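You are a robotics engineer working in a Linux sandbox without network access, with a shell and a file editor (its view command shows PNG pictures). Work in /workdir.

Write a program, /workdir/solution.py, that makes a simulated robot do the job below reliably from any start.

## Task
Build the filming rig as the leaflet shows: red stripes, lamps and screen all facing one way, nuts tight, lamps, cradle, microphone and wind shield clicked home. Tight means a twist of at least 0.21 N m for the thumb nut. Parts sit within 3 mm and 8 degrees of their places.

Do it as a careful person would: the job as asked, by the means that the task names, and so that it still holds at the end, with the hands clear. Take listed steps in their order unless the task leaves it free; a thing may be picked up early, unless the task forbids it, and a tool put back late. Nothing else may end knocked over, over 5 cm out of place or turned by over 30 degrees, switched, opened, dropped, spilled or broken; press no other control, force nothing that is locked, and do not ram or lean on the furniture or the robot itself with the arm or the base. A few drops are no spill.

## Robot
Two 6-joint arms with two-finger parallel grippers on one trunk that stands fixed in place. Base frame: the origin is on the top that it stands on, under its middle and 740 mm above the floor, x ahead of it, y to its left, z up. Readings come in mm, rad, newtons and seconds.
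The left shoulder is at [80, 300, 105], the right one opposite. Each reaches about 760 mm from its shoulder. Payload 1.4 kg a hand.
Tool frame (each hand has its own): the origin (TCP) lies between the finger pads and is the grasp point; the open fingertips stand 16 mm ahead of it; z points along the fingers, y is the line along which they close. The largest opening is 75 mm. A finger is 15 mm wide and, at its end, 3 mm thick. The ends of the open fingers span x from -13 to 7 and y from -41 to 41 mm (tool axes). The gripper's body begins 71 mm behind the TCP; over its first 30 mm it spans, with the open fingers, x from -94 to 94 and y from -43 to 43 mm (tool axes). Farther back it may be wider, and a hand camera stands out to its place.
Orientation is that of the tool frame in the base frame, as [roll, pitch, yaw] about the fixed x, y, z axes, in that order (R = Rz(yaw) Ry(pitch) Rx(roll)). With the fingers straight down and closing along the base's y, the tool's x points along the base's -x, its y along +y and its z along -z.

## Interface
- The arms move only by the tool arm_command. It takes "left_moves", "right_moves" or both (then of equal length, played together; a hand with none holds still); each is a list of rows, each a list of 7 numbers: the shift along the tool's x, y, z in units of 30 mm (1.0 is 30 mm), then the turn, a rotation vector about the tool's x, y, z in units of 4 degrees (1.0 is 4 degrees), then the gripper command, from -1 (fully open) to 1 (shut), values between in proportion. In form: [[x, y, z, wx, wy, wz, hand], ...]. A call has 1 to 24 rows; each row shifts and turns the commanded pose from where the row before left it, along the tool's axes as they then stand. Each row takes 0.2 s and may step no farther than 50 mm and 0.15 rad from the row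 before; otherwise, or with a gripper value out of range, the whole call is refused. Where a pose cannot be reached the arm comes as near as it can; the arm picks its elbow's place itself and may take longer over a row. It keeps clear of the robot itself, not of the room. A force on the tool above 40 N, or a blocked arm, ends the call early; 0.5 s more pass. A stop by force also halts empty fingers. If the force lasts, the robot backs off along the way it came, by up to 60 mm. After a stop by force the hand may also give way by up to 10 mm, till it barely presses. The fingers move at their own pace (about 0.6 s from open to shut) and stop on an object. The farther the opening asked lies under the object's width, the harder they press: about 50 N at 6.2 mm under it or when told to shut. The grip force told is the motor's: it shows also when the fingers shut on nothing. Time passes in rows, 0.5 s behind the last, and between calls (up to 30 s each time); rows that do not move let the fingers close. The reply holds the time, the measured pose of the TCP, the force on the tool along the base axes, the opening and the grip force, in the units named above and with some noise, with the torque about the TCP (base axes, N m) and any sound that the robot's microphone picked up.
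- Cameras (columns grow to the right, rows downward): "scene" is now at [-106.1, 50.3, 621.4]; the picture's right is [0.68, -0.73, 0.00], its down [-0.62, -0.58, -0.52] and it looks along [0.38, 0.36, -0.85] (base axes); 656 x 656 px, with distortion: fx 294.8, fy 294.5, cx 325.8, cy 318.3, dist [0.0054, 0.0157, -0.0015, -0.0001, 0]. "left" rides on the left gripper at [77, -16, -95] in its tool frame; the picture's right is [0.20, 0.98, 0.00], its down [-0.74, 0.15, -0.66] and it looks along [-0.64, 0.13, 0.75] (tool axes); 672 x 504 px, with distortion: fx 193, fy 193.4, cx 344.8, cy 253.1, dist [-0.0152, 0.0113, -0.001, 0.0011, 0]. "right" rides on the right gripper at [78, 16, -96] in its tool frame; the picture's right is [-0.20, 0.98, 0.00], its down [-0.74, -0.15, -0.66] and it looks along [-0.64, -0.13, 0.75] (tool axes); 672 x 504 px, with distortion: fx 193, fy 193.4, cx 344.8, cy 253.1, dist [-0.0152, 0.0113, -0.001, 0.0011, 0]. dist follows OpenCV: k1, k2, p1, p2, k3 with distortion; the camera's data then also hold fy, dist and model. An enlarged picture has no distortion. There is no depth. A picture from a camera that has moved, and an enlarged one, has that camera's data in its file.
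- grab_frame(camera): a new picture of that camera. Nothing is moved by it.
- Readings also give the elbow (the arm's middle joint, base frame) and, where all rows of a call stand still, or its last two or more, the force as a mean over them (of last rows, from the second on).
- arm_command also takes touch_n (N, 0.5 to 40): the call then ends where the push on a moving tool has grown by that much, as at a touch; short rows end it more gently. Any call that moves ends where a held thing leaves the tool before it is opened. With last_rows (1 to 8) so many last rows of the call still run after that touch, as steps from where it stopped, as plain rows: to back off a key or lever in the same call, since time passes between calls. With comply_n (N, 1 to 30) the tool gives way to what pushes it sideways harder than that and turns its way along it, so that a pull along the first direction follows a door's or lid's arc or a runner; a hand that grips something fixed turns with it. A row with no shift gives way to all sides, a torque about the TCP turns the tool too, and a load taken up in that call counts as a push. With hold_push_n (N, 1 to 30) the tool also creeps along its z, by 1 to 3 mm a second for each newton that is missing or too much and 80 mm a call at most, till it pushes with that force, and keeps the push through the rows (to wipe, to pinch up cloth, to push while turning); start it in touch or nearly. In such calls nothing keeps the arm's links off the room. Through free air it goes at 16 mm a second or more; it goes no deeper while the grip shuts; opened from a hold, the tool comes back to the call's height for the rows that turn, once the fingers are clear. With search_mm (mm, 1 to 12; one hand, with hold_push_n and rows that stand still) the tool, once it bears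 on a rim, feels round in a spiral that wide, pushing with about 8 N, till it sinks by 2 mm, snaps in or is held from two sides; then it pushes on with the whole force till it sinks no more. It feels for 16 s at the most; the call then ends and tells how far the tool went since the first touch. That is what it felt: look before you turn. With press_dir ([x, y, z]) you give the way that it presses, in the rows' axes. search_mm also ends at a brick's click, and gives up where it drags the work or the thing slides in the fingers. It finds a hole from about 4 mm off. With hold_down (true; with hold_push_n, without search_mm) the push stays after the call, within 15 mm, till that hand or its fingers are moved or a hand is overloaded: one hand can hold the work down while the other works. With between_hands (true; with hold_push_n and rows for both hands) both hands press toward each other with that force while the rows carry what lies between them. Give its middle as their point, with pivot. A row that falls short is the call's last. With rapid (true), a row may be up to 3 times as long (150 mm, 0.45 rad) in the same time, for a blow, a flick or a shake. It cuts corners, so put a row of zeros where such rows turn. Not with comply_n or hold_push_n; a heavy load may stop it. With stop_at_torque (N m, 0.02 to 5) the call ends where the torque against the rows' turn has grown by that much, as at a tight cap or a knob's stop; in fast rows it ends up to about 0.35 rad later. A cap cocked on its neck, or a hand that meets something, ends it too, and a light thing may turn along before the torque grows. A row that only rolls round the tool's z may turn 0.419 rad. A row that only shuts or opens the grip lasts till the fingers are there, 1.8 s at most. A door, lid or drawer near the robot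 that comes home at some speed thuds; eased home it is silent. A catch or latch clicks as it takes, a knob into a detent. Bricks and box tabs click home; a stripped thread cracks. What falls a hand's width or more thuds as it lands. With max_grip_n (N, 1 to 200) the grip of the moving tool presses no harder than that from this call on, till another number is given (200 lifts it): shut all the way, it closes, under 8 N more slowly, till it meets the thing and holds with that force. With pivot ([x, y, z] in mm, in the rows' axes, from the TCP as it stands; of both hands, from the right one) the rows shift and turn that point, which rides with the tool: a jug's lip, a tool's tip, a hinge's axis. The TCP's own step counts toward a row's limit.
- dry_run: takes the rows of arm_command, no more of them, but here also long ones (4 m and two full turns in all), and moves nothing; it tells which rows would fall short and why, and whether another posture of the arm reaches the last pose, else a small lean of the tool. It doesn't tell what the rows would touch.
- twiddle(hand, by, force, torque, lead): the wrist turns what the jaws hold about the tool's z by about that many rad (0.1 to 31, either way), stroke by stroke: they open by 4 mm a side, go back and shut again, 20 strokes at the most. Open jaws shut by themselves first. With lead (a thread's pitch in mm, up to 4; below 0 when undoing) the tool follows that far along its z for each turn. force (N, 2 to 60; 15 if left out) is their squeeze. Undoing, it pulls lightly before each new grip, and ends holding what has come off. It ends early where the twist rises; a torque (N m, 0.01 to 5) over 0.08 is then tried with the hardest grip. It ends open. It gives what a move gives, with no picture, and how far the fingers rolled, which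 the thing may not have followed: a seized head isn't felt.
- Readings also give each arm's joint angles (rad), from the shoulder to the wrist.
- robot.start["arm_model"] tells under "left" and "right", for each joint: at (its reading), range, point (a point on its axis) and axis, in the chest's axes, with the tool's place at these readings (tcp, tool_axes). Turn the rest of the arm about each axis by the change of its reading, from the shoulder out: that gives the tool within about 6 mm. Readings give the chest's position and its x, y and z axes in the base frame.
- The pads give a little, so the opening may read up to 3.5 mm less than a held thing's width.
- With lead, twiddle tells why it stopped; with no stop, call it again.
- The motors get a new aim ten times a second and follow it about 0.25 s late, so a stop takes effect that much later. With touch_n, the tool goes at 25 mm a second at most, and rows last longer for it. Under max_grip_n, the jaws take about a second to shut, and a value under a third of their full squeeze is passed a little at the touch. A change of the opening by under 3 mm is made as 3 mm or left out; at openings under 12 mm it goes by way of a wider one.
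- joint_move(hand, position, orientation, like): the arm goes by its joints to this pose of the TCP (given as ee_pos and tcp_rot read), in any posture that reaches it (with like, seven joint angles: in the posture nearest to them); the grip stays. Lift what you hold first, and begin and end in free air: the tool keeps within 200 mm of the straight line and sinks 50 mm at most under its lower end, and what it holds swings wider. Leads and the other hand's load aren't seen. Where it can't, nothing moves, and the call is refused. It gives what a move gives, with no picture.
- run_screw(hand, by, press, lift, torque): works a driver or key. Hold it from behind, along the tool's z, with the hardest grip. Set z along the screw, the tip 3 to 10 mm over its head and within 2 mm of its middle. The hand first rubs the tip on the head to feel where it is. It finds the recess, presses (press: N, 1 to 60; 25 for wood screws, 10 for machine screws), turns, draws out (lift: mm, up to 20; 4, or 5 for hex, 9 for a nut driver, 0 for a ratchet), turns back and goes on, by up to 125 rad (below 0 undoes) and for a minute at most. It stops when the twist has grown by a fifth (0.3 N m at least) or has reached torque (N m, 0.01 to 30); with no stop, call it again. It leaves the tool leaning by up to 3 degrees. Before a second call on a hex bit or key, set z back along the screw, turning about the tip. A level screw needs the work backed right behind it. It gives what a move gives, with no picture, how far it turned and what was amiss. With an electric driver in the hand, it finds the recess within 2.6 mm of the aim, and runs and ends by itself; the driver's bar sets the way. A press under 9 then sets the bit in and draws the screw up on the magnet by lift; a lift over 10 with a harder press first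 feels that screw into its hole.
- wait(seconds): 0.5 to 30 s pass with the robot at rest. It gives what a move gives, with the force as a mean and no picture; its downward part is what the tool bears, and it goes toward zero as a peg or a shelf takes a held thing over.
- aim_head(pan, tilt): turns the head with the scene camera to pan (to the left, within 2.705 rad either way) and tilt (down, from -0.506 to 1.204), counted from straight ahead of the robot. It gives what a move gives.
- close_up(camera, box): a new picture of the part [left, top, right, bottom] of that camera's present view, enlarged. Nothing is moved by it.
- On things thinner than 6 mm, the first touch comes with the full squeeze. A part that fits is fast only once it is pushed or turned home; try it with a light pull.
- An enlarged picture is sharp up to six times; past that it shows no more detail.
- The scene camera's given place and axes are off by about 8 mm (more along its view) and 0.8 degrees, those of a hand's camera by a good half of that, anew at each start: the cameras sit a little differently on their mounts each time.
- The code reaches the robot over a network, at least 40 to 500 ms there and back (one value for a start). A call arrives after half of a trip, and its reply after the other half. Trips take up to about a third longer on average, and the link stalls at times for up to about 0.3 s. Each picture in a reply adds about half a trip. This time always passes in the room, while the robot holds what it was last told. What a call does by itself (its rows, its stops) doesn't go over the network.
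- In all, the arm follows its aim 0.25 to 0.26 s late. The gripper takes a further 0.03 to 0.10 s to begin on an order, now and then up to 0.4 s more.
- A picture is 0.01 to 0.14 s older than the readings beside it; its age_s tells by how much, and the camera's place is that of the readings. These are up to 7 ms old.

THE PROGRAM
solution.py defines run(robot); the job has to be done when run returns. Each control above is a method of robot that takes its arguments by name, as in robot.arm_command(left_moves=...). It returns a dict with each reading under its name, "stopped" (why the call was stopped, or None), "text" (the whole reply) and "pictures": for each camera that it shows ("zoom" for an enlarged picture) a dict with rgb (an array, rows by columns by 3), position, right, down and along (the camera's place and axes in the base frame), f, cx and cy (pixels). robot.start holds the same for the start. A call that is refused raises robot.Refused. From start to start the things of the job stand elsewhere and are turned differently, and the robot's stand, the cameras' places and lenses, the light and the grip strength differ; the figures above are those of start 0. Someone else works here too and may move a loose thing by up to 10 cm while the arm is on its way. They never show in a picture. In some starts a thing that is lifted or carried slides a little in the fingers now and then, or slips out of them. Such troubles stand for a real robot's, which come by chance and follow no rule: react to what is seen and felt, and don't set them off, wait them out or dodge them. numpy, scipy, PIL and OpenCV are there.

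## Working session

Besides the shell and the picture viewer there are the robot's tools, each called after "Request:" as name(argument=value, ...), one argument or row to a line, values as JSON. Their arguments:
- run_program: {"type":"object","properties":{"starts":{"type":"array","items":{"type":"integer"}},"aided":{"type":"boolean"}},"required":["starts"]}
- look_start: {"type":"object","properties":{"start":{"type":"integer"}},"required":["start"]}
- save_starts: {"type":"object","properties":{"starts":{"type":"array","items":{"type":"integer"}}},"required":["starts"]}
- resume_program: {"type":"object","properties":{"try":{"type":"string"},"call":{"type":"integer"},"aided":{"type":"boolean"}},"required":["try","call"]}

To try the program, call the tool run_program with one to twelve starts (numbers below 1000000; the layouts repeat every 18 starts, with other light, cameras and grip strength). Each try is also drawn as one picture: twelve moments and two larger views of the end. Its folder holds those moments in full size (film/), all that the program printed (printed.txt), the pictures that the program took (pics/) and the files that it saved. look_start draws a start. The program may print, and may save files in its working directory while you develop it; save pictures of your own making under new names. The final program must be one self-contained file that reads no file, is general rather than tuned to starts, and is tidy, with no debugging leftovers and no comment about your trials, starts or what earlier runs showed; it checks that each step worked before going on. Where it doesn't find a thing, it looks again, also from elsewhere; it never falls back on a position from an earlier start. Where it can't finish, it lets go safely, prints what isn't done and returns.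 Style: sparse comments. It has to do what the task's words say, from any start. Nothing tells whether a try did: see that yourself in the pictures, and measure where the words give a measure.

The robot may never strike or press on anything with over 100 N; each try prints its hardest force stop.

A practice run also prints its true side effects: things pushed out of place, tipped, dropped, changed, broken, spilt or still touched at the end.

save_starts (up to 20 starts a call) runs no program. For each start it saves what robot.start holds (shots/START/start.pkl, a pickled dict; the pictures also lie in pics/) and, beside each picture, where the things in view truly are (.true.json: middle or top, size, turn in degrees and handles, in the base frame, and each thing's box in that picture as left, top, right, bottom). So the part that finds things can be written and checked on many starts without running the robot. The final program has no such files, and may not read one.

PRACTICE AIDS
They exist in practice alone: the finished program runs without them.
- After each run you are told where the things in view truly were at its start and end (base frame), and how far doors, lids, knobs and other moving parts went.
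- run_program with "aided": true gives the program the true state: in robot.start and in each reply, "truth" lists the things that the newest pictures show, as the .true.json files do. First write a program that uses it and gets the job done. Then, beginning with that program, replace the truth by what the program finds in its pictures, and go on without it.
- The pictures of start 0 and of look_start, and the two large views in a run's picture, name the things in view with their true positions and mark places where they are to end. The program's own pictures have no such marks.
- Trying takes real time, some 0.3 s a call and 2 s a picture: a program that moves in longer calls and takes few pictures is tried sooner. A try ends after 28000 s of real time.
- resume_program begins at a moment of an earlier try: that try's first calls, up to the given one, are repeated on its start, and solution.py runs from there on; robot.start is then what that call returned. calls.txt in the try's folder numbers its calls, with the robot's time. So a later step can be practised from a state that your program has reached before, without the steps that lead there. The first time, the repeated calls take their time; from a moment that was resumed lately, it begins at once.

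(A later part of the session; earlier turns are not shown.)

```bash
cd /workdir; cat src/70_task.py
```

```text
PITCH = 1.25
PUSHES = (8, 13, 19, 25, 30, 34)


class Seat:
    """Where a part is to end, on the thing that takes it."""

    def __init__(self, body, parent, place):
        self.body, self.parent, self.place, self.part = body, parent, place, PARTS[body.kind]
        self.turn, self.clicked, self.stuck, self.misses = 0, False, False, 0
        body.homes.append((parent, self.local))

    @property
    def local(self):
        return frame(self.place, yaw=self.turn)

    @property
    def pose(self):
        return self.parent.pose @ self.local

    @property
    def aim(self):
        """After a few misses the part is aimed beside where the seat is seen, each time another way."""
        n = max(0, self.misses - 1)
        way = np.array([np.cos(2.4 * n), np.sin(2.4 * n) * (1.8 if self.body.kind == "phone" else 1)])
        return way * 0.8 * np.sqrt(n % 9)

    def offset(self):
        """How far the part is off to the side where it enters, and how high it is."""
        T = inv(self.pose) @ self.body.pose
        return np.r_[apply(T, EZ * max(0, self.part.entry - T[2, 3]))[:2], T[2, 3]]

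    def entered(self):
        T = inv(self.pose) @ self.body.pose
        faces_right = len(self.part.turns) > 1 or abs(yaw_of(T)) < 8
        return norm(T[:2, 3]) < 3.5 and lean_of(T) < 8 and faces_right and -4 < T[2, 3] < max(4, self.part.entry - 2)

    def goal(self, arm, height, aside=(0, 0)):
        """The tool's pose that holds the part at a height over the seat."""
        aside = self.aim + aside
        pose = self.pose @ frame((*aside, height)) @ inv(self.body.local)
        mouth = apply(self.pose, (*aside, max(height, self.part.entry)))
        return arm.leaned(pose, mouth, self.pose[:3, 1] if self.body.kind in ("bar", "phone") else None)


class Builder(Scene):
    def steps(self):
        base, bar, lamps = self.base, self.bar, self.lamps
        yield Seat(self.remote, base, (*BRACKET, 13.5))
        yield Seat(self.microphone, base, (*SOCKET, 14))
        yield Seat(self.shield, self.microphone, (0, 0, 57))
        yield from (Seat(tube, base, (*post, 12)) for tube, post in zip(self.tubes, POSTS))
        yield Seat(bar, base, (-40, 0, 92))
        yield from (Seat(nut, base, (*post, 106)) for nut, post in zip(self.nuts, POSTS))
        yield Seat(self.cradle, bar, (0, 0, 2))
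        yield from (Seat(lamp, bar, (0, y, 2)) for lamp, y in zip(lamps, (135, -135)))
        yield from (Seat(battery, lamp, (-16.5, 0, 34)) for battery, lamp in zip(self.batteries, lamps))
        yield from (Seat(filter_, lamp, (12.4, 0, 26)) for filter_, lamp in zip(self.filters, lamps))
        yield Seat(self.phone, self.cradle, (0, 0, 40))

    def install(self, seat, tries=10):
        body = seat.body
        for attempt in range(tries):
            for arm in self.arms:
                arm.snags = arm.snags + [arm.errand] if attempt > 1 else []
            try:
                if attempt:
                    self.recover(body)
                if attempt == 6 and (arm := self.holder(body)):
                    self.put_down(arm, body)
                    self.lose(body)
                self.locate(seat.parent.root)
                self.locate(body.root)
                if not self.holder(body) and (seat.stuck or not seat.entered()):
                    self.pick(seat)
                if self.holder(body):
                    self.set_in(self.ready_hand(seat), seat)
                else:
                    self.look_at(self.left, body)
                return self.screw_down(self.left, seat) if body.kind == "nut" else self.finish(seat)
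            except Lost:
                raise
            except Trouble as trouble:
                print(f"Trouble with the {body.kind}: {trouble}.")
        raise Trouble(f"the {body.kind} cannot be set in")

    def recover(self, body):
        """Gets the hands, and the part if it is still held, clear of all else."""
        if (holder := self.holder(body)) and not holder.holds:
            self.lose(body)
        holder = self.holder(body)
        for arm in self.arms:
            if arm is not holder:
                if arm.width or arm.squeeze > 1.5:
                    arm.grip(arm.gap + 12)
                if arm.clearance(arm.pose) < 12:
                    with suppress(Trouble):
                        if holder:
                            arm.draw_back(60)
                        else:
                            arm.rise(40)
        if holder:
            self.lift(holder, body)

    def park(self):
        for body in self.world.bodies:
            if body.kind in PARTS and self.holder(body):
                with suppress(Trouble):
                    self.recover(body)
                    if arm := self.holder(body):
                        self.put_down(arm, body)
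        for arm in (self.right, self.left):
            if norm(between(arm.pose, arm.home)[:3]) > 40:
                with suppress(Trouble):
                    arm.travel(arm.home)

    def approach(self, arm, goal, height):
        """Goes to goal(height) and looks; the right hand, whose errors are less known, first looks from higher up."""
        self.make_way(arm)
        if arm is self.right:
            with suppress(Trouble):
                arm.travel(goal(height + 45))
                self.look(arm)
        arm.travel(goal(height))
        self.look(arm)

    # Picking up

    def plan_pick(self, seat):
        if grasp := choose_grasp(self.left, seat.body, seat.pose):
            return self.left, grasp
        self.calibrate_right()
        if grasp := choose_grasp(self.right, seat.body, seat.pose):
            return self.right, grasp
        for relay in self.relays(seat, 6, seat.body.pose[2, 2] < -0.5):
            if plan := relay.from_table():
                return plan
        # The part has to be laid down another way first.
        places = {arm: self.free_spot(arm, seat.body) for arm in self.arms}
        plans = {(arm, grasp): grasp.cost + way_down(arm, seat.body, grasp, places[arm])[0]
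                 for arm in self.arms for grasp in relay.picks(arm)}
        if min(plans.values(), default=np.inf) == np.inf:
            raise Trouble("there is no way to hold it")
        return min(plans, key=plans.get)

    def relays(self, seat, margin, overturned):
        """The way to the seat and, for an overturned part, the one to a spot where it can be set on its feet."""
        yield Relay(self.arms, seat.body, seat.pose, margin)
        if overturned:
            yield Relay(self.arms, seat.body, self.free_spot(self.right, seat.body), margin)

    def pick(self, seat):
        """Looks from above the planned grasp, planning anew while the part is not where it was thought."""
        body, unseen = seat.body, 0

        def above(margin):
            pose = body.pose @ grasp.pose
            pose = shifted(pose, (body.corners[:, 2].max() - pose[2, 3] + 18 + margin) * EZ)
            return arm.leaned(pose, pose[:3, 3])

        def as_planned():
            change = between(planned, body.pose)
            return not body.root.misses and norm(change[:3]) < 12 and (len(seat.part.turns) > 1 or norm(change[3:]) < 12 * DEG)

        for _ in range(5):
            self.locate(body.root)
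            (arm, grasp), planned = self.plan_pick(seat), body.pose
            arm.aim_fingers(grasp.width + 16)
            self.approach(arm, above, 12)
            if as_planned():
                arm.move(above(3))
                arm.learn()
                self.close_look(arm, body)
                if not self.sees(arm, body):
                    unseen += 1
                    if unseen % 2 == 0 and not body.root.misses:
                        self.lose(body)
                elif as_planned():
                    self.seize(arm, body, grasp, EZ)
                    self.lift(arm, body)
                    return self.look(arm)
        raise Trouble("it is not seen clearly")

    def seize(self, arm, body, grasp, back):
        """Stops short of the grasp for a last look, and shuts the fingers on the part."""
        arm.move(shifted(body.pose @ grasp.pose, 4 * back))
        arm.learn()
        self.close_look(arm, body)
        if not self.sees(arm, body, least=0.36):
            raise Trouble("it is not between the fingers")
        arm.settle(body.pose @ grasp.pose, within=1, tries=2)
        if np.ptp(body.corners[:, 2]) < 10 and not self.holder(body):
            arm.move(body.pose @ grasp.pose, push=3)
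        soft = PARTS[body.kind].soft
        arm.grip(0, grasp.width, 7 if soft else 200)
        if not arm.holds or not -3.5 - 9 * soft < arm.gap - grasp.width < 3.5:
            raise Trouble("the fingers missed it")
        self.take_hold(arm, body, grasp)

    def take_hold(self, arm, body, grasp):
        """The pads centre the part between them and set it square."""
        world = self.world
        arm.grasp, body.astray, body.misses = grasp, None, 0
        world.attach(body, arm.tool)
        world.loosen(body, (0.3, 3, 0.3), (4, 0.7, 4), arm.pose)
        R = arm.pose[:3, :3]
        miss = between(body.pose @ grasp.pose, arm.pose)
        rows = world.relative(body, arm.tool, arm.pose[:3, 3])
        ways = np.array([np.r_[R[:, 1], 0, 0, 0], np.r_[0, 0, 0, R[:, 0]], np.r_[0, 0, 0, R[:, 2]]])
        world.measure(ways @ rows, ways @ miss, (0.2, 0.4 * DEG, 0.4 * DEG))

    def lift(self, arm, body):
        """Lifts a part clear, and again if its weight has sagged the arm."""
        room = Obstacles(self.world.things())
        for _ in range(2):
            points = cloud([body], frame())
            if rise := next((rise for rise in range(0, 130, 5) if room.gap(points + rise * EZ) > 10), 130):
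                arm.rise(rise + 5)
                arm.learn(25)

    def let_go(self, arm, body):
        arm.grip(arm.grasp.width + 10)
        if arm.grasp.final:
            arm.rise(body.corners[:, 2].max() - arm.pose[2, 3] + 26)
        else:
            arm.draw_back(stand_off(body, arm.grasp) + 10)

    def put_down(self, arm, body):
        """Sets a part down on a free spot."""
        cost, rest = way_down(arm, body, replace(arm.grasp, pose=inv(body.local)), self.free_spot(arm, body), 3)
        if cost == np.inf:
            raise Trouble("there is no way to put it down")
        goal = rest @ inv(body.local)
        self.make_way(arm)
        arm.travel(shifted(goal, 25 * EZ))
        self.look(arm)
        goal = rest @ inv(body.local)
        arm.settle(shifted(goal, 6 * EZ), tries=1)
        arm.move(shifted(goal, -EZ), step=3)
        self.world.put(body, None, rest, 3, 3)
        body.astray = body.pose
        self.let_go(arm, body)

    # Changing hands

    def ready_hand(self, seat):
        """Passes a part from hand to hand till one holds it so that it can be set in."""
        body = seat.body
        for _ in range(3):
            arm, seat.turn = self.holder(body), 0
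            arm.grasp = held = replace(arm.grasp, pose=inv(body.local), cost=0)
            ways = list(product(seat.part.turns, sorted({grasp.drop for grasp in seat.part.grasps})))
            grasps = [replace(held, drop=drop, cost=drop / 8).turned(turn) for turn, drop in ways]
            cost, k = Holds(arm, body, grasps, seat.pose, seat.part.entry, 2.5 * held.final).best(range(len(grasps)))
            if cost < np.inf:
                seat.turn, held.drop = ways[k]
                return arm
            self.calibrate_right()
            plans = (relay.from_hand(arm, held) for relay in self.relays(seat, 3.5, held.pose[2, 2] > 0.5))
            if not (plan := next(filter(None, plans), None)):
                break
            self.hand_over(arm, body, *plan)
        self.put_down(self.holder(body), body)
        raise Trouble("it has to be picked up anew")

    def hand_over(self, giver, body, grasp, pose):
        taker, back = self.other(giver), stand_off(body, grasp)
        self.make_way(giver)
        giver.travel(pose @ inv(body.local))
        self.look(giver)
        taker.aim_fingers(grasp.width + 16)
        taker.travel(body.pose @ grasp.pose @ frame(-(back + FAR) * EZ), wary=True)
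        self.look(taker)
        for away in (back + 25, back):
            if not self.sees(taker, body, 12):
                raise Trouble("the other hand does not see it")
            taker.settle(body.pose @ grasp.pose @ frame(-away * EZ), tries=1)
            self.close_look(taker, body)
        self.seize(taker, body, grasp, -taker.pose[:3, 2])
        giver.grip(giver.grasp.width + 12)
        giver.draw_back(stand_off(body, giver.grasp) + 10)
        taker.learn(25)
        self.make_way(taker)
        self.look(taker)

    # Setting in

    def set_in(self, arm, seat):
        body, part, planned = seat.body, seat.part, seat.pose
        arm.heard, seat.stuck = "", False
        self.approach(arm, partial(seat.goal, arm), part.entry + part.rim + 16)
        if seat.parent.root.misses or norm(between(planned, seat.pose)[:3]) > 15:
            raise Trouble("its seat is not where it was")
        for _ in range(4):
            self.line_up(arm, seat)
            if self.lower(arm, seat):
                break
            seat.misses += 1
        else:
            raise Trouble("it does not go in")
        with suppress(Trouble):
            for force in () if arm.grasp.drop else PUSHES[1:] if part.clicks and not part.soft else (4,):
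                if "snap" not in arm.heard:
                    arm.move(seat.goal(arm, max(0, seat.offset()[2] - 2)), push=force, at=seat.pose[:3, 3])
            arm.move(seat.goal(arm, seat.offset()[2]))
        seat.clicked = "snap" in arm.heard
        self.world.put(body, seat.parent, seat.local @ frame(7.4 * EZ * (body.kind == "nut")), (0.3, 0.3, 0.5), 0.7)
        self.let_go(arm, body)
        self.look(arm)

    def line_up(self, arm, seat):
        top = seat.part.entry + seat.part.rim
        for height in (top + 7, top + 4):
            arm.move(seat.goal(arm, height), step=6)
            arm.learn()
            self.close_look(arm, seat.body, height - seat.part.entry + 5)
            if seat.body is self.phone:     # the hand's camera sees it only end on
                self.look_with_head(seat.body)
        if seat.parent.root.share < 0.45:
            seat.parent.root.misses += 1
            raise Trouble("its seat is not seen")
        for _ in range(4):
            arm.move(seat.goal(arm, top + 2))
            arm.learn()
            if norm(seat.offset()[:2] - seat.aim) < 0.7:
                break

    def lower(self, arm, seat):
        """Lowers a part step by step, feeling round in widening circles wherever it is held up."""
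        end = arm.grasp.drop + 2 * seat.part.clicks
        while (height := seat.offset()[2]) > end + 3:
            goal = max(end - 2, height - 11)
            arm.move(seat.goal(arm, goal), step=2.5)
            if (height := seat.offset()[2]) > max(goal + 4, end + 3):
                for radius in (2, 3.5, 5):
                    turn = np.arange(16) * np.pi / 6 + radius
                    circle = radius * np.r_[0.5, np.ones(13), 0.5, 0] * [np.cos(turn), np.sin(turn)]
                    path = [(height - 3.5, aside) for aside in circle.T] + [(max(end - 2, height - 7), (0, 0))]
                    arm.follow([seat.goal(arm, *step) for step in path])
                    if seat.offset()[2] < min(end + 5, seat.part.entry - 1.3):
                        return True
                    if seat.offset()[2] < max(height - 2.5, end + 3):
                        break
                else:
                    return False
        return True

    def finish(self, seat):
        """Sees that a part is home, and presses on it if it is not."""
        body = seat.body
        for presses_left in (2, 1, 0):
            if seat.clicked or (height := self.height_of(seat)) < 3 and not seat.part.clicks:
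                break
            if presses_left:
                self.press_on(seat, PUSHES if seat.part.clicks else (3, 7))
            elif height > 4:
                seat.stuck = True
                raise Trouble("it sticks")
            elif seat.part.clicks:
                print(f"The {body.kind} looks to be home, but no click was heard.")
        self.world.put(body, seat.parent, seat.local, 0.3, 0.7)

    def height_of(self, seat):
        body = seat.body
        self.world.loosen(body, (0.8, 0.8, 6), (1.5, 1.5, 0))
        self.close_look(self.looker, body, -8)
        if not (self.sees(self.looker, body, 5, 10) and seat.entered()):
            self.lose(body)
            raise Trouble("it is not in its place")
        return seat.offset()[2]

    def press_on(self, seat, forces):
        """Presses on top of a part with the shut fingers, harder each time, till it clicks."""
        body = seat.body
        corners = body.shape.corners
        top = corners[corners[:, 2] > body.top - 0.1]
        top = np.r_[(top.min(0) + top.max(0))[:2] / 2, body.top]
        poses = [Grasp(tool_pose(top, heading, tilt) @ frame(-16 * EZ), 0, tilt / 5 + 2 * abs(np.sin(heading * DEG)))
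                 for heading in ANY_TURN for tilt in range(0, 45, 5)]
        for arm in (self.looker, self.other(self.looker)):
            cost, k = Holds(arm, body, poses, body.pose, 10).best(range(len(poses)))
            if cost < np.inf:
                break
        else:
            return
        self.make_way(arm)
        arm.travel(shifted(body.pose @ poses[k].pose, 14 * EZ))
        self.close_look(arm, body)
        arm.grip(2)
        pose, arm.heard = body.pose @ poses[k].pose, ""
        arm.settle(shifted(pose, 8 * EZ), within=1.5)
        with suppress(Trouble):
            arm.move(pose, step=3)
            for force in forces:
                if "snap" not in arm.heard:
                    arm.move(pose, push=force, at=apply(pose, 16 * EZ))
        seat.clicked = "snap" in arm.heard
        arm.move(shifted(pose, 15 * EZ))
        arm.aim_fingers(50)
        arm.rise(10)
        self.look(arm)

    # The nuts; headings count from the line between the arm's foot and the post

    def over_nut(self, arm, seat, heading, height):
        at = seat.pose[:3, 3] + (height + 19) * EZ
        return arm.leaned(tool_pose(at, arm.bearing(at) + heading, 0), at - 10 * EZ)

    def swing(self, arm, seat, heading, height, **options):
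        """Turns the hand about the post, ending at a height of the nut over its seat."""
        now = arm.tool_at(arm.target)
        start = wrap(np.arctan2(-now[0, 1], now[1, 1]) / DEG - arm.bearing(seat.pose[:3, 3])), now[2, 3] - seat.pose[2, 3] - 19
        path = np.linspace(start, (heading, height), int(abs(heading - start[0]) / 7.5) + 2)[1:]
        arm.follow([self.over_nut(arm, seat, *step) for step in path], **options)

    @contextmanager
    def gripping(self, arm, seat, heading):
        """Turns the open hand back, sees how high the nut is, and holds it there meanwhile."""
        nut, base = seat.body, seat.parent
        self.swing(arm, seat, heading, seat.offset()[2])
        arm.sync()
        self.close_look(arm, nut, 8)
        height = np.clip(seat.offset()[2], 0, 9)
        if norm(between(arm.pose, self.over_nut(arm, seat, heading, height))[:3]) > 2.5:
            arm.move(self.over_nut(arm, seat, heading, height))
        arm.grip(0, 29)
        if abs(arm.gap - 29) > 2.5:
            raise Trouble("the fingers missed it")
        self.world.attach(nut, arm.tool)
        try:
            yield height
        finally:
            local = frame(seat.place + np.clip(seat.offset()[2], 0, 9) * EZ, yaw=yaw_of(inv(base.pose) @ nut.pose))
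            self.world.put(nut, base, local, (0.2, 0.2, 1), (0.3, 0.3, 8))
            arm.grip(42)

    def screw_down(self, arm, seat):
        """Turns a nut down its post, stroke by stroke, till it is tight."""
        self.make_way(arm)
        arm.aim_fingers(42)
        arm.travel(self.over_nut(arm, seat, 75, 34))
        self.look(arm)
        height = self.height_of(seat)
        arm.move(self.over_nut(arm, seat, 75, height), step=6)
        for _ in range(30):
            resists = True
            with self.gripping(arm, seat, 75) as height, suppress(Trouble):
                self.swing(arm, seat, -75, height - PITCH * 150 / 360 - 0.5, stop_at_torque=0.3)
                resists = arm.twist(-EZ, seat.pose[:3, 3]) > 0.4
            if resists and self.tighten(arm, seat):
                return arm.rise(35)
        raise Trouble("it does not come tight")

    def tighten(self, arm, seat):
        """Turns on in small steps till the twist is ample, or stays high while the pads slip."""
        twists = []
        with self.gripping(arm, seat, 45) as height:
            for heading in range(40, -45, -5):
                self.swing(arm, seat, heading, height)
                twists.append(arm.twist(-EZ, seat.pose[:3, 3]))
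                if tight := twists[-1] > 0.7 or sum(twist > 0.47 for twist in twists) > 4:
                    break
            arm.move(arm.pose)
        if tight and height > 2.5:
            raise Trouble("it jams above the bar")
        return tight


def run(robot):
    builder = Builder(robot)
    to_do = list(builder.steps())
    try:
        builder.survey()
        while to_do:
            builder.install(to_do[0])
            to_do.pop(0)
    except Trouble as trouble:
        print(f"Stopped: {trouble}. Not in place: {', '.join(seat.body.kind for seat in to_do)}.")
    builder.park()
```

```bash
cd /workdir; cat src/68_scene.py
```

```text
LOOKOUTS = [(310, 360, 70), (300, 130, 20), (200, 50, -120), (310, 250, -70), (370, 520, -20), (220, 670, 110),
            (400, 660, 40), (420, 60, -40), (410, 300, 0), (300, -60, -60), (230, 500, 60), (330, 780, 70)]
LEFT_ASIDE = tool_pose((240, 600, 180), 60, 20)


def around(points, margin):
    return np.vstack([points + margin * way for way in (EX, -EX, EY, -EY)])


class Scene:
    """The arms, the things of the job, and the ways to look at them."""

    def __init__(self, robot):
        self.world = world = World()
        self.arms = self.left, self.right = Arm(robot, world, "left"), Arm(robot, world, "right")
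        self.eyes, self.right_calibrated = {arm: Eye(robot, world, arm.side, arm.camera) for arm in self.arms}, False
        for arm, eye in self.eyes.items():
            eye.fit(eye.lens, arm.fingers, 0.35)
        self.head = Eye(robot, world, "scene", world.add("head", None, pose_of(robot.start["pictures"]["scene"]), 8, 0.8))
        world.loosen(self.head.camera, 0, (0, 0, 3), frame(self.left.chain.foot))
        self.base, self.bar, self.remote, self.shield = map(world.add, ("base", "bar", "remote", "shield"))
        self.nuts = [world.add("nut"), world.add("nut")]
        self.trays = lamp_tray, phone_tray = world.add("lamp tray"), world.add("phone tray")

        def slotted(kind, tray, *place):
            body = world.add(kind, tray, frame(place), (0.4, 0.4, 0.1), (0.7, 0.7, len(PARTS[kind].turns) == 1))
            body.homes.append((tray, body.local))
            return body

        self.lamps = [slotted("lamp", lamp_tray, -50, y, 8) for y in (48, -48)]
        self.batteries = [slotted("battery", lamp_tray, 10, y, 4) for y in (-48, 48)]
        self.filters = [slotted("filter", lamp_tray, 60, y, 4) for y in (-48, 48)]
        self.phone, self.cradle = slotted("phone", phone_tray, -60, 0, 4), slotted("cradle", phone_tray, -5, 0, 8)
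        self.tubes = [slotted("tube", phone_tray, 55, y, 4) for y in (0, 62)]
        self.microphone = slotted("microphone", phone_tray, 55, -62, 8)

    def standing(self):
        """The things that stand on the table, the large ones first."""
        things = [b for b in self.world.bodies if b.parent is None and b.kind not in ("tool", "head")]
        return sorted(things, key=lambda b: -np.ptp(b.shape.corners[:, :2], axis=0).prod())

    def other(self, arm):
        return self.right if arm is self.left else self.left

    def holder(self, body):
        return next((arm for arm in self.arms if body.parent is arm.tool), None)

    def lose(self, body):
        body.astray = body.pose
        self.world.put(body, None, None, 0, 0)

    def make_way(self, arm):
        """Takes the other hand out of the space between the arms."""
        other, aside = self.other(arm), self.right.home if arm is self.left else LEFT_ASIDE
        if norm(between(other.pose, aside)[:3]) > 80:
            other.travel(aside)

    def look(self, arm, points=None):
        """Takes a picture and follows all that is known in it; a wide one is searched for the rest."""
        world, eye = self.world, self.eyes[arm]
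        view = eye.picture(points)
        self.view, self.looker = view, arm
        holder = self.holder(self.shield)
        self.shield.shape = shield_shape(self.shield.local[1, :3], holder.gap + 1) if holder else SHAPES["shield"]
        found = [b for b in self.standing() if b.local is not None]
        for body in sorted(found, key=lambda b: eye.uncovered(view, world.family(b)).sum()):
            self.follow_standing(arm, body)
        for body in world.bodies:
            if body.kind in PARTS and self.holder(body):
                self.follow_held(eye, view, body)
        for body in self.standing() if points is None else ():
            if (body.local is None or body.misses) and body.astray is None and eye.find(view, body):
                body.misses = 0
                self.doubt_overlaps(body)

    def follow_standing(self, arm, body):
        world, eye, level = self.world, self.eyes[arm], frame(body.middle)

        def loosen():
            arm.fade(0)
            world.loosen(body, (2, 2, 0), (0, 0, 10 if body.kind == "nut" else 1.5), level)

        if body.kind in PARTS:
            world.loosen(body, (0.6, 0.6, 0), (0, 0, 3 if body.kind == "nut" else 0), level)
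        body.share = eye.fit(self.view, world.family(body), doubts=[(0.85, loosen)])
        if body.share > 0.55:
            body.misses = 0
        elif body.share < 0.5 and eye.in_plain_view(self.view, body):
            body.misses += 1

    def follow_held(self, eye, view, body):
        """A held part may have slid between the pads."""
        world, holder = self.world, self.holder(body)

        def slid(shift, turn, by=0):
            def loosen():
                body.local = frame(R=rot(EY * by * DEG)) @ body.local
                world.loosen(body, (shift, 0.5, shift), (1, turn, 1), holder.pose)
                if eye is self.eyes[self.other(holder)]:
                    world.loosen(body, 3, 2)
            return loosen

        world.loosen(body, (0.2, 0, 0.2), (0, 0.3, 2 * (body.kind == "nut")), holder.pose)
        doubts = [(0.85, slid(3, 4)), (0.75, slid(9, 8))] + [(0.6, slid(9, 8, by)) for by in (-20, 20, -40, 40)]
        body.share = eye.fit(view, [body], doubts=doubts)

    def look_with_head(self, body):
        """A second view of a part that is held over the rig."""
        world, head = self.world, self.head
        view = head.picture(around(np.vstack([body.corners, self.bar.corners, self.base.corners]), 25))
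        world.loosen(head.camera, 1, 0.1)
        if head.fit(view, world.family(self.base), 0.4) >= 0.4:
            self.follow_held(head, view, body)

    def doubt_overlaps(self, body):
        room = Obstacles(self.world.family(body))
        for other in self.standing():
            if other is not body and other.local is not None and room.gap(cloud([other], frame()), table=False) < -3:
                other.misses += 1

    def close_look(self, arm, body, down=0):
        self.look(arm, around(np.vstack([body.corners, body.corners - down * EZ]), 14))

    def sees(self, arm, body, shift=1, turn=5, least=0.58):
        """Whether the last picture bears out a body's pose, or one within some doubt of it."""
        eye = self.eyes[arm]
        if eye.agreement(self.view, body) < 0.72:
            eye.fit(self.view, [body], doubts=[(1, lambda: self.world.loosen(body, shift, turn))])
        return not eye.agreement(self.view, body) < least

    def look_from_above(self, arm, x, y, heading):
        """Brings the camera over a place, heading about one way, and looks."""
        poses, costs = [], []
        for turn in range(-90, 91, 30):
            for height in (205, 235, 265):
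                at = np.r_[x, y, height] - apply(frame(yaw=heading + turn), (50, 0, 0))
                out = unit((at - arm.chain.foot) * (1, 1, 0))
                for lean in range(0, 55, 5):
                    poses.append(twisted(tool_pose(at, heading + turn, 0), np.r_[0, 0, 0, np.cross(out, EZ) * lean * DEG], at))
                    costs.append(abs(turn) / 3 + lean + height / 10)
        q = arm.joints_for(poses)
        costs = np.where((arm.chain.room(q) > 3) & (arm.chain.self_gap(q) > 10), costs, np.inf)
        self.make_way(arm)
        for k in np.argsort(costs):
            if costs[k] < np.inf and arm.clearance(poses[k]) >= 20:
                arm.travel(poses[k])
                self.look(arm)
                return True

    def look_at(self, arm, body):
        self.look_from_above(arm, *body.middle[:2], arm.bearing(body.middle))

    def locate(self, body):
        """Searches for a thing that is not found yet, or was not seen where it had been."""
        if body.local is not None and not body.misses:
            return
        last = body.astray if body.local is None else body.pose
        places = list(LOOKOUTS)
        if last is not None:
            places.sort(key=lambda place: norm(place[:2] - last[:2, 3]))
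            places.insert(0, (*last[:2, 3], self.left.bearing(last[:3, 3])))
        for place in places + [np.add(place, (0, 0, 70)) for place in places] if body.astray is None else ():
            self.look_from_above(self.left, *place)
            if body.local is not None and not body.misses:
                return
        last = frame(LOOKOUTS[0][:2] + (0,)) if last is None else last
        if body.kind not in PARTS or not any(self.search(body, last, np.add(places, (0, 0, turn))) for turn in (0, 70)):
            raise Lost(f"the {body.kind} is not to be found")

    def search(self, body, last, places):
        """Looks for a part that may have fallen: first where it was, then for its outline all over the table."""
        arm = self.left
        self.world.put(body, None, None, 0, 0)
        body.astray, tried = last, []
        for place in places:
            if not self.look_from_above(arm, *place):
                continue
            scan = Scan(self.eyes[arm], self.view, body, np.r_[place[:2], 0], 5)
            found = scan.lying(np.add(spots((-130, 0, 130), (-130, 0, 130), 0), np.r_[place[:2], 0]), 65)
            likely = [apply(pose, body.shape.middle) for pose in scan.apart(found, 3, 40, body.shape.middle[None])]
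            for at in likely + [np.minimum(apply(last, body.shape.middle), (np.inf, np.inf, 30))]:
                if all(norm(at[:2] - other[:2]) > 25 for other in tried):
                    tried.append(at)
                    if self.make_out(arm, body, at, last):
                        return True
        return False

    def make_out(self, arm, body, at, last):
        """Tells whether a part lies at a place, and how; views from two sides have to agree on it."""
        eye, guesses, verdicts = self.eyes[arm], None, []
        for turn in (-35, 45, -90, 100):
            self.world.put(body, None, None, 0, 0)
            if self.look_from_above(arm, *at[:2], arm.bearing(at) + turn) and eye.hidden(around(at + 10 * EZ, 12)) < 0.5:
                self.look(arm, around(at, norm(np.ptp(body.shape.corners, axis=0)) / 2 + 25))
                guesses = self.weigh(body, guesses or self.first_guesses(body, at, last), last) or guesses
                verdicts.append(body.local is not None and eye.agreement(self.view, body) > 0.6
                                and self.overlap(body) < (4 if verdicts else 10))
                if sum(verdicts) == 2:
                    body.misses = 0
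                    self.doubt_overlaps(body)
                    return True
                if not verdicts[0] or len(verdicts) == 3:
                    break
        self.world.put(body, None, None, 0, 0)

    def overlap(self, body):
        """How deep a part would be in the table or in what it cannot have knocked aside, unless in its slot or seat."""
        if any(norm((home - body.pose)[:2, 3]) < 6 for home in body.known_homes()):
            return 0
        things = [b for b in self.world.things(but=body) if b.parent or 2 * len(b.shape.skin) > len(body.shape.skin)]
        return -min(Obstacles(things).gap(cloud([body], frame()), 0), Obstacles([body]).gap(cloud(things, frame()), 0, False))

    def first_guesses(self, body, at, last):
        scan = Scan(self.eyes[self.looker], self.view, body, at, 3)
        poses = scan.apart(scan.leaning(scan.lying([at], 30)), 8, 5)
        poses += [T for T in (last, *body.known_homes()) if norm((apply(T, body.shape.middle) - at)[:2]) < 60]
        first, middle = self.world.save(), frame(body.shape.middle)
        fitted = [pose for _, pose in self.weigh(body, [(0, pose) for pose in poses], last)]
        self.world.restore(first)
        flipped = [pose @ middle @ frame(R=rot(np.pi * axis)) @ inv(middle) for pose in (fitted or poses)[:2] for axis in (EX, EY, EZ)]
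        return [(0, pose) for pose in fitted[:6] + flipped]

    def weigh(self, body, guesses, last):
        """Fits each guess to the picture and adds to its score; the world is left with the best."""
        world, eye = self.world, self.eyes[self.looker]
        first, weighed = world.save(), []
        for score, pose in guesses:
            world.put(body, None, pose, 0, 0)
            world.loosen(body, 2.5, 4, frame(body.middle))
            eye.fit(self.view, [body], 0, [(0.9, lambda: world.loosen(body, (4, 4, 10), 12, frame(body.middle)))])
            ayes, votes = eye.votes(self.view, body)
            turned = norm(between(last, body.pose)[3:]) if len(PARTS[body.kind].turns) == 1 else lean_of(inv(last) @ body.pose) * DEG
            if ayes > 0.4 * votes:
                score += (ayes - 0.4 * votes) * (1 - 0.04 * turned) / max(1, self.overlap(body) / 4)
                weighed.append((score, body.pose, world.save()))
            world.restore(first)
        weighed.sort(key=lambda guess: -guess[0])
        if weighed:
            world.restore(weighed[0][2])
        return [guess[:2] for guess in weighed]

    def survey(self):
        for place in LOOKOUTS[:6]:
            self.look_from_above(self.left, *place)
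        for body in self.standing():
            self.locate(body)

    def calibrate_right(self):
        """Lets the right hand look at what the left one has found, to learn its own errors."""
        if not self.right_calibrated:
            for place in ((230, -40, 60), (260, 60, 100), (300, 120, 20), (200, 150, 70)):
                self.look_from_above(self.right, *place)
            self.right_calibrated = True

    def free_spot(self, arm, body):
        """A place on the table, well within reach, also the left arm's, with room round it."""
        room = Obstacles(self.world.things(but=body))
        places = np.mgrid[150:420:15, -400:700:15, 10:11].reshape(3, -1).T
        reach = norm(places - arm.chain.foot, axis=1)
        places = places[(reach > 260) & (reach < 390)]
        costs = [norm(at - body.pose[:3, 3]) / 10 + max(0, norm(at - self.left.chain.foot) - 410) / 2
                 - room.gap(at + np.outer((0, 40, 80), EZ), 70, table=False) for at in places]
        return frame(places[np.argmin(costs)] * (1, 1, 0))
```

```bash
cd /workdir; cat src/25_models.py; cat src/60_eye.py; cat ov.py; cat tr.py; cat tru.py
```

```text
POSTS = [(-40, -75), (-40, 75)]
SOCKET, BRACKET = (30, -50), (30, 45)


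def both(half, middle=0.0):
    return middle - half, middle + half


def side(sign, a, b, middle=0.0):
    return sorted((middle + sign * a, middle + sign * b))


def base_shape():
    s = Shape().box(both(69.8), both(129.7), (0, 11.6), "grey").patch((58.7, 67.2), both(125.2), 12.6, "red")
    s.cylinder(11.9, (12, 25.7), at=SOCKET).circle(11.9, (*SOCKET, 25.7), "any").circle(6.3, (*SOCKET, 25.7), "any")
    for post, k in zip(POSTS, (-1, 1)):
        s.cylinder(3.9, (12, 121), "any", post, rims=())
        s.box(both(19.5, BRACKET[0]), side(k, 27.2, 29.6, BRACKET[1]), (12, 17.2), "any", skip=("z-",))
        for j in (-1, 1):
            s.box(side(j, 17.1, 19.5, BRACKET[0]), side(k, 13.2, 27.2, BRACKET[1]), (12, 17.2), "any", skip=("z-",))
    return s


def tray_shape(slots, holes=()):
    s = Shape(pitch=20).box(both(85), both(95), (0, 19.8), "wood")
    for x, y, half_x, half_y in slots:
        s.patch(both(half_x, x), both(half_y, y), 20, "any")
    for x, y, r in holes:
        s.circle(r, (x, y, 20), "any")
    return s


def bar_shape():
    s = Shape().box(both(17.7), both(159.8), (0, 14), "any").patch((12.9, 17.5), both(155.2), 14, "red")
    for y in (-135, 0, 135):
        s.patch(both(6.4), both(6.4, y), 14, "any")
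    return s.circle(4.4, (0, -75, 14), "any").circle(4.4, (0, 75, 14), "any")


def lamp_shape():
    s = Shape().box(both(5.9), both(5.9), (0, 12), "any", skip=("z+",)).box(both(9), both(9), (12, 22))
    s.box((-9.8, 9.8), both(26.8), (22.2, 71.8), "dark", skip=("x+y-", "x+y+", "x+z-"))
    s.box((-25.9, -9.8), both(21.3), (22.2, 61.9), "dark", skip=("x+",)).patch((-23.1, -9.8), both(18.5), 61.9, "dark")
    s.box((9.8, 17.8), both(26.8), (22.2, 25), "dark", skip=("x-", "z+"))
    for k in (-1, 1):
        s.box((9.8, 17.8), side(k, 23.7, 26.8), (22.2, 71.8), "dark", skip=("x-",))
        s.box((14.9, 17.8), side(k, 20.5, 23.7), (25, 71.8), "dark", skip=("y" + "-+"[k > 0],))
    return s


def cradle_shape():
    s = Shape().box(both(5.9), both(5.9), (0, 12), "any", skip=("z+",)).box(both(9.8), both(9.8), (12, 35.5), "dark")
    s.box(both(5.3), both(74.9), (36.5, 40)).box((5.3, 8.6), both(74.9), (36.5, 47), "dark")
    s.box((-8.6, -5.3), both(74.9), (36.5, 52), "dark").box((-8.6, -5.3), both(29.9), (52, 74), "dark", skip=("z-",))
    for k in (-1, 1):
        s.box(both(8.6), side(k, 74.9, 77.8), (36.5, 57.9), "dark")
    return s


def battery_shape():
    s = Shape().box(both(5.8), both(17.8), (0, 53.9), "blue")
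    for k in (-1, 1):
        s.patch(k * 5.9, both(17.8), (43, 49), "any", k * EX).patch(both(5.8), k * 17.9, (43, 49), "any", k * EY)
    return s


def shield_shape(way=EY, width=33.6):
    """The foam, squashed along a way to a width."""
    profile = [(16.8, 0.2)] + [(8.9 + 8 * np.cos(a), 31.7 + 8 * np.sin(a)) for a in np.linspace(0, np.pi / 2, 7)]
    squash = np.eye(3) - max(0, 1 - width / 33.6) * np.outer(way, way)
    return Shape().dome(profile, "pale yellow", squash=squash).circle(9, (0, 0, 0.2), "any", -EZ)


def nut_shape():
    s = Shape(1.0).cylinder(8, (0, 5)).dome([(14.5, 5), (15, 5.5), (15, 14.5), (14.5, 15)], "brass", 12)
    s.rim(14.55, 15, "brass", 12).circle(4.5, (0, 0, 15), "any")
    return s.rim(14.55, 5, "brass", 12, -EZ).circle(8, (0, 0, 0), "brass", -EZ).circle(4.5, (0, 0, 0), "any", -EZ)


def phone_shape():
    s = Shape(bevel=1.5).box(both(4.1), both(73.5), (0, 71), "mint").patch(4.2, both(71), (2, 69), "glass", EX)
    return s.circle(5.6, (-4.2, 60.8, 57.3), "dark", -EX).circle(5.6, (-4.2, 45.8, 57.3), "dark", -EX)


def finger_shape(k, mirror):
    """The finger on side k, in the tool's axes, with its pad in the plane y = 0."""
    s = Shape(pitch=4.0)
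    middle = [(x, k * y, -10) for x in (-27, 6.5) for y in (0, 6)]
    s.solid(middle + [(x, k * y, z) for x, z in ((-8, 15), (0, 16), (6.5, 13)) for y in (0, 3)])
    s.solid(middle + [(x, k * y, z) for x in (-68, 6.5) for y in (0, 23) for z in (-52, -71)])
    for a, b, inward in np.multiply(FINGER_EDGES[k * mirror], (1, mirror, 1)):
        toward = unit((80, -17 * mirror, -94) - a)
        s.line(a, b, inward, toward, toward, "dark")
    return s


FINGER_EDGES = {
    -1: [((6.24, -2.42, 11.56), (6.21, -5.68, -6.8), (-0.5, 1.1, -0.7)),
         ((6.63, -5.41, -10.84), (5.23, -24.37, -53.93), (-0.5, 1.1, -0.7)),
         ((4.82, -24.94, -55.19), (5.56, -24.44, -61.73), (-0.5, 1.1, -0.7)),
         ((6.07, -24.03, -62.92), (5.78, -6.03, -62.74), (0.7, -0.2, 0.7)),
         ((-3.81, 0.94, 12.25), (-68.63, -2.99, -52.41), (-0.2, -1, 0)),
         ((5.56, -5.12, -62.35), (-27.12, -5.14, -62.27), (0.2, 1, 0))],
    1: [((6.82, 1.33, 11.16), (6.88, 5.85, -13.41), (-0.9, -0.8, -0.7)),
        ((7.19, 6.49, -16.2), (7.13, 20.81, -49.71), (-0.9, -0.8, -0.7)),
        ((5.85, 22.39, -51.07), (6.03, 22.24, -68.43), (-0.9, -0.8, -0.7)),
        ((-7.63, -0.36, 13.77), (-53.76, 2.03, -39.75), (0.2, 1, 0)),
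        ((3.94, -0.06, 14.89), (-5.44, 0.28, 15.58), (-0.5, 1.1, -0.7)),
        ((5.28, 21.89, -68.73), (5.81, -3.49, -69.04), (0.7, -0.2, 0.7))]}

SHAPES = {
    "base": base_shape(),
    "bar": bar_shape(),
    "lamp": lamp_shape(),
    "cradle": cradle_shape(),
    "battery": battery_shape(),
    "lamp tray": tray_shape([(x, y, *half) for x, *half in ((-50, 7.1, 7.1), (10, 7.1, 19.2), (60, 3, 24.2)) for y in (-48, 48)]),
    "phone tray": tray_shape([(-60, 0, 5.5, 74.7), (-5, 0, 7.1, 7.1)], [(55, -62, 7.2), (55, 0, 12.2), (55, 62, 12.2)]),
    "filter": Shape().box(both(1.7), both(22.8), (0, 61.9), "orange"),
    "phone": phone_shape(),
    "tube": Shape().cylinder(10.85, (0, 80), "dark").circle(4.4, (0, 0, 80), "dark").circle(4.4, (0, 0, 0), "dark", -EZ),
    "microphone": Shape().cylinder(5.9, (0, 12), "any", rims=(0,)).cylinder(10.8, (12, 58), "any")
                         .cylinder(8.9, (58, 79.6), "grey", rims=(1,)),
    "shield": shield_shape(),
    "nut": nut_shape(),
    "remote": Shape().box(both(14.6), both(24.6), (0, 17.9), "light")
                     .circle(5.3, (0, -11, 18), "grey").circle(5.3, (0, 11, 18), "grey"),
    **{f"{hand} finger {k}": finger_shape(k, mirror) for hand, mirror in (("left", 1), ("right", -1)) for k in (-1, 1)},
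    "tool": Shape(pitch=9).box((-94, 7), both(46), (-104, -71)).cylinder(34, (-190, -104), at=(-44, 0)),
    **dict.fromkeys(("camera", "head"), Shape(pitch=5).box(both(14), both(14), (-22, 4))),
}


SIGNS = {
    "base": (12, range(-180, 180, 6), [("grey", (-66, 54), both(126)), ("red", (59, 67), both(124))]),
    **dict.fromkeys(("lamp tray", "phone tray"), (20, range(-90, 90, 6), [("wood", both(81), both(91))])),
    "bar": (14, range(-90, 90, 2), [("red", (13, 18), both(153))]),
    "remote": (18, range(-90, 90, 15), [("grey", both(4), both(4, -11)), ("grey", both(4), both(4, 11))]),
    "nut": (11, [0], [("brass", both(11), both(11))]),
    "shield": (18, [0], [("yellow", both(13), both(13))]),
}
TABLE, CELL = np.array([(-60, -360), (660, 1060)]), 2.0


class Eye:
    """Looks with a camera and tells the world what it sees."""

    def __init__(self, robot, world, name, camera):
        self.robot, self.world, self.name, self.camera = robot, world, name, camera
        first = robot.start["pictures"][name]
        self.white = self.table_colour(View(first, camera, 1))
        self.lens = View(first, camera, self.white)

    def table_colour(self, view):
        grid = np.mgrid[200:450:5, -300:300:5, 0:1].reshape(3, -1).T + view.pose[1, 3] * EY
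        uv, depth = view.project(grid)
        rgb = view.rgb[tuple(uv[view.inside(uv) & (depth > 0)].astype(int).T[::-1])]
        level = rgb.min(1)
        return np.median(rgb[level > np.percentile(level, 55)], axis=0)

    def picture(self, points=None):
        """A new picture, enlarged to hold these points if any are given."""
        for arm in self.world.limbs:
            arm.pause()
        robot, size = self.robot, self.lens.size
        if points is None:
            picture = robot.grab_frame(camera=self.name)["pictures"][self.name]
        else:
            uv = self.lens.project(points)[0].clip(0, size)
            half = size * np.clip((np.ptp(uv, axis=0) / size).max() / 2 + 0.02, 1 / 10, 0.5)
            middle = ((uv.min(0) + uv.max(0)) / 2).clip(half, size - half)
            picture = robot.close_up(camera=self.name, box=[int(v) for v in np.r_[middle - half, middle + half]])["pictures"]["zoom"]
        return View(picture, self.camera, self.white)

    def fit(self, view, bodies, least=0.5, doubts=()):
        """Fits bodies; a fit under `least` is not taken in.

        Each doubt, a share and a function that loosens the state, is tried as well while the fit is under that share.
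        """
        world = self.world
        first = world.save()
        best = world.fit(view, bodies), world.save()
        for enough, loosen in doubts:
            if not best[0] > enough:
                world.restore(first)
                loosen()
                share = world.fit(view, bodies)
                if share > np.nan_to_num(best[0]) + 0.06:
                    best = share, world.save()
        world.restore(best[1] if best[0] >= least else first)
        return best[0]

    def votes(self, view, body):
        """The votes of a body's edges that it is where it is thought to be, and all of their votes."""
        e = Edges(view, [body], [b for b in self.world.known() if b is not self.camera])
        if len(e.uv) < 12:
            return np.nan, np.nan
        scale = view.f[0] / e.depth
        e.measure(3 + scale)
        vote = np.bincount(e.edge)[e.edge] ** -0.5
        return e.match(0 * scale, np.maximum(1.3, 0.6 * scale))[1] @ vote, vote.sum()

    def agreement(self, view, body):
        return np.divide(*self.votes(view, body))

    def hidden(self, points):
        """The share of some points that things stand in front of."""
        eye = self.camera.pose[:3, 3]
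        return np.any([b.shape.hides(apply(inv(b.pose), points), apply(inv(b.pose), eye), 0) for b in self.world.things()
                       if b.kind != "head"], axis=0).mean()

    def in_plain_view(self, view, body):
        uv, depth = view.project(apply(body.pose, body.shape.skin))
        others = [b for b in self.world.known() if b not in self.world.family(body) and b is not self.camera]
        free = self.uncovered(view, others)[tuple(uv.clip(0, view.size - 1).astype(int).T[::-1])]
        return np.mean((free > 0) & (depth > 25) & (depth < 350)) > 0.5

    def uncovered(self, view, bodies):
        """Where the picture is valid and shows none of these bodies."""
        mask = view.valid.copy()
        for b in bodies:
            for _, corners in b.shape.solids:
                uv, depth = view.project(apply(b.pose, corners))
                if (depth > 5).sum() > 2:
                    hull = cv2.convexHull(uv[depth > 5].clip(-3000, 3000).astype(np.int32))
                    cv2.fillConvexPoly(mask, hull, 0)
        return cv2.erode(mask, np.ones((5, 5), np.uint8))

    def sightings(self, view, sign, others):
        """The likeliest (score, x, y, yaw) of a pattern of paints, on a top view of the table."""
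        height, yaws, patches = sign
        x, y = np.meshgrid(*(np.arange(lo, hi, CELL) for lo, hi in TABLE.T))
        uv, depth = view.project(np.dstack([x, y, 0 * x + height]))
        uv = np.where(depth[..., None] > 30, uv, -9).astype(np.float32)
        eye = view.pose[:3, 3]
        seen = cv2.remap(self.uncovered(view, others), uv, None, cv2.INTER_NEAREST, borderValue=0)
        seen = np.float32(seen * (np.hypot(x - eye[0], y - eye[1]) < 1.7 * eye[2]))
        if not seen.any():
            return []
        rgb = cv2.remap(view.rgb, uv, None, cv2.INTER_LINEAR)
        layers = np.float32(np.dstack([seen] + [paint_match(rgb, paint) * seen for paint, _, _ in patches]))
        left, top, w, h = cv2.boundingRect(np.uint8(seen))
        middle, n = np.array([left + w / 2, top + h / 2]), int(np.hypot(w, h) / 2)
        pad = int(max(np.abs([xs, ys]).max() for _, xs, ys in patches) / CELL) + 16
        found = []
        for yaw in yaws:
            R = rot(EZ * yaw * DEG)[:2, :2]
            turned = cv2.warpAffine(layers, np.c_[R, middle - R @ (n + pad, n + pad)], (2 * (n + pad),) * 2,
                                    flags=cv2.INTER_LINEAR | cv2.WARP_INVERSE_MAP)
            sums = cv2.integral(turned, sdepth=cv2.CV_32F)

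            def total(xs, ys, grow, layer):
                (x0, x1), (y0, y1) = np.rint((np.array([xs, ys]) + (-grow, grow)) / CELL + 0.5).astype(int) + pad
                parts = [sums[j:j + 2 * n:2, i:i + 2 * n:2, [0, layer]] for j in (y0, y1) for i in (x0, x1)]
                return parts[0] - parts[1] - parts[2] + parts[3], (x1 - x0) * (y1 - y0)

            score = 1
            for k, (_, xs, ys) in enumerate(patches):
                gap = 4 + 0.04 * min(np.ptp(xs), np.ptp(ys))
                (inner, area), (near, near_area), (far, far_area) = (total(xs, ys, i * gap, k + 1) for i in range(3))
                ring, ring_area = far - near, far_area - near_area
                on = inner[..., 1] / np.maximum(inner[..., 0], 0.7 * area)
                off = ring[..., 1] / np.maximum(ring[..., 0], 1)
                score = score * (on - 1.6 * off).clip(0) ** (1 / len(patches)) * (ring[..., 0] > 0.4 * ring_area)
            score = np.float32(score)
            for i, j in np.argwhere((score > 0.2) & (score == cv2.dilate(score, np.ones((9, 9)))))[:50]:
                found.append((score[i, j], *TABLE[0] + CELL * (middle + R @ (2 * j - n, 2 * i - n)), yaw))
        apart = []
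        for sighting in sorted(found, reverse=True):
            at = np.array(sighting[1:3])
            if np.abs(at - TABLE).min() > 110 and all(norm(at - other[1:3]) > 25 + (pad - 16) * CELL / 2 for other in apart):
                apart.append(sighting)
        return [sighting for sighting in apart[:3] if sighting[0] > 0.55 * apart[0][0]]

    def find(self, view, body):
        """Searches a picture for a thing that stands on the table."""
        world = self.world
        first, group = world.save(), world.family(body)
        others = [b for b in world.known() if b not in group and b is not self.camera]
        best = (0.55 if body.kind in PARTS else 0.48), first
        for _, x, y, yaw in self.sightings(view, SIGNS[body.kind], others):
            turns = (0, 90, 180, 270) if "tray" in body.kind else (0, 180) if body.kind in ("bar", "remote") else (0,)
            for turn in sorted(turns, key=lambda turn: abs(wrap(yaw + turn))):
                world.restore(first)
                pose = frame((x, y, 0), yaw=yaw + turn)
                if body.kind == "bar" and turn:
                    pose = pose @ frame((-30.4, 0, 0))
                world.put(body, None, pose, (60, 60, 0), (0, 0, 0 if body.kind == "shield" else 20))
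                across = np.linalg.svd([pose[:3, 3] - self.camera.pose[:3, 3]])[2][1:]
                rows = world.relative(body, self.camera, pose[:3, 3])
                world.measure(np.vstack([across @ rows[:3], rows[5]]), np.zeros(3), (4, 4, 4 * DEG))
                share = world.fit(view, group)
                if share > best[0] + 0.04:
                    best = share, world.save()
                if best[0] > 0.62:
                    break
        world.restore(best[1])
        return best[1] is not first
import sys,glob,cv2
from sheet import sheet
d=sys.argv[1] if sys.argv[1].startswith('/') else glob.glob(f'runs/{sys.argv[1]}*')[0]
fs=sorted(glob.glob(d+'/ov*.jpg'))
if len(sys.argv)<3: print([int(f[-8:-4]) for f in fs]); sys.exit()
sel=[]
for a in sys.argv[2].split(','):
    lo,hi=(a.split('-')*2)[:2]; sel+=[f for f in fs if int(lo)<=int(f[-8:-4])<=int(hi)]
sel=sel[:12];c=int(sys.argv[3]) if len(sys.argv)>3 else min(3,len(sel))
sheet([cv2.imread(f)[:,:,::-1] for f in sel],'pics/sheet.png',cols=c,labels=[f[-8:-4] for f in sel])
import sys,glob,re
for d in sorted(glob.glob(f'runs/{sys.argv[1]}*')):
    print(d[5:]); last=''; n=0; out=[]
    for l in open(d+'/dev.txt'):
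        if m:=re.match(r'\s*\[(\d+)\]',l): n=m.group(1)
        if l.startswith('Trouble with') or 'FALLEN' in l or 'no click' in l or 'SLIP' in l or l.startswith('Stopped'):
            t=re.sub(r'stopped in row \d+ |; the commanded.*|Trouble with the ','',l.strip())[:90]
            if t!=last: out.append(f'{n}:{t}')
            else: out[-1]+='+'
            last=t
    for o in out: print('   ',o)
import sys,glob,pickle,os
d=glob.glob(f'runs/{sys.argv[1]}*')[0]; s,log=pickle.load(open(d+'/log.pkl','rb')); a,b=map(int,sys.argv[3].split('-'))
first=int(open(d+'/first.txt').read()) if os.path.exists(d+'/first.txt') else 0
last=None
for n,(k,kw,r) in enumerate(log,first+1):
    if a<=n<=b and r.get('truth'):
        t=[(t['centre'],t.get('size'),t['yaw']) for t in r['truth'] if sys.argv[2] in t['name']]
        if t!=last: print(n,t)
        last=t
```

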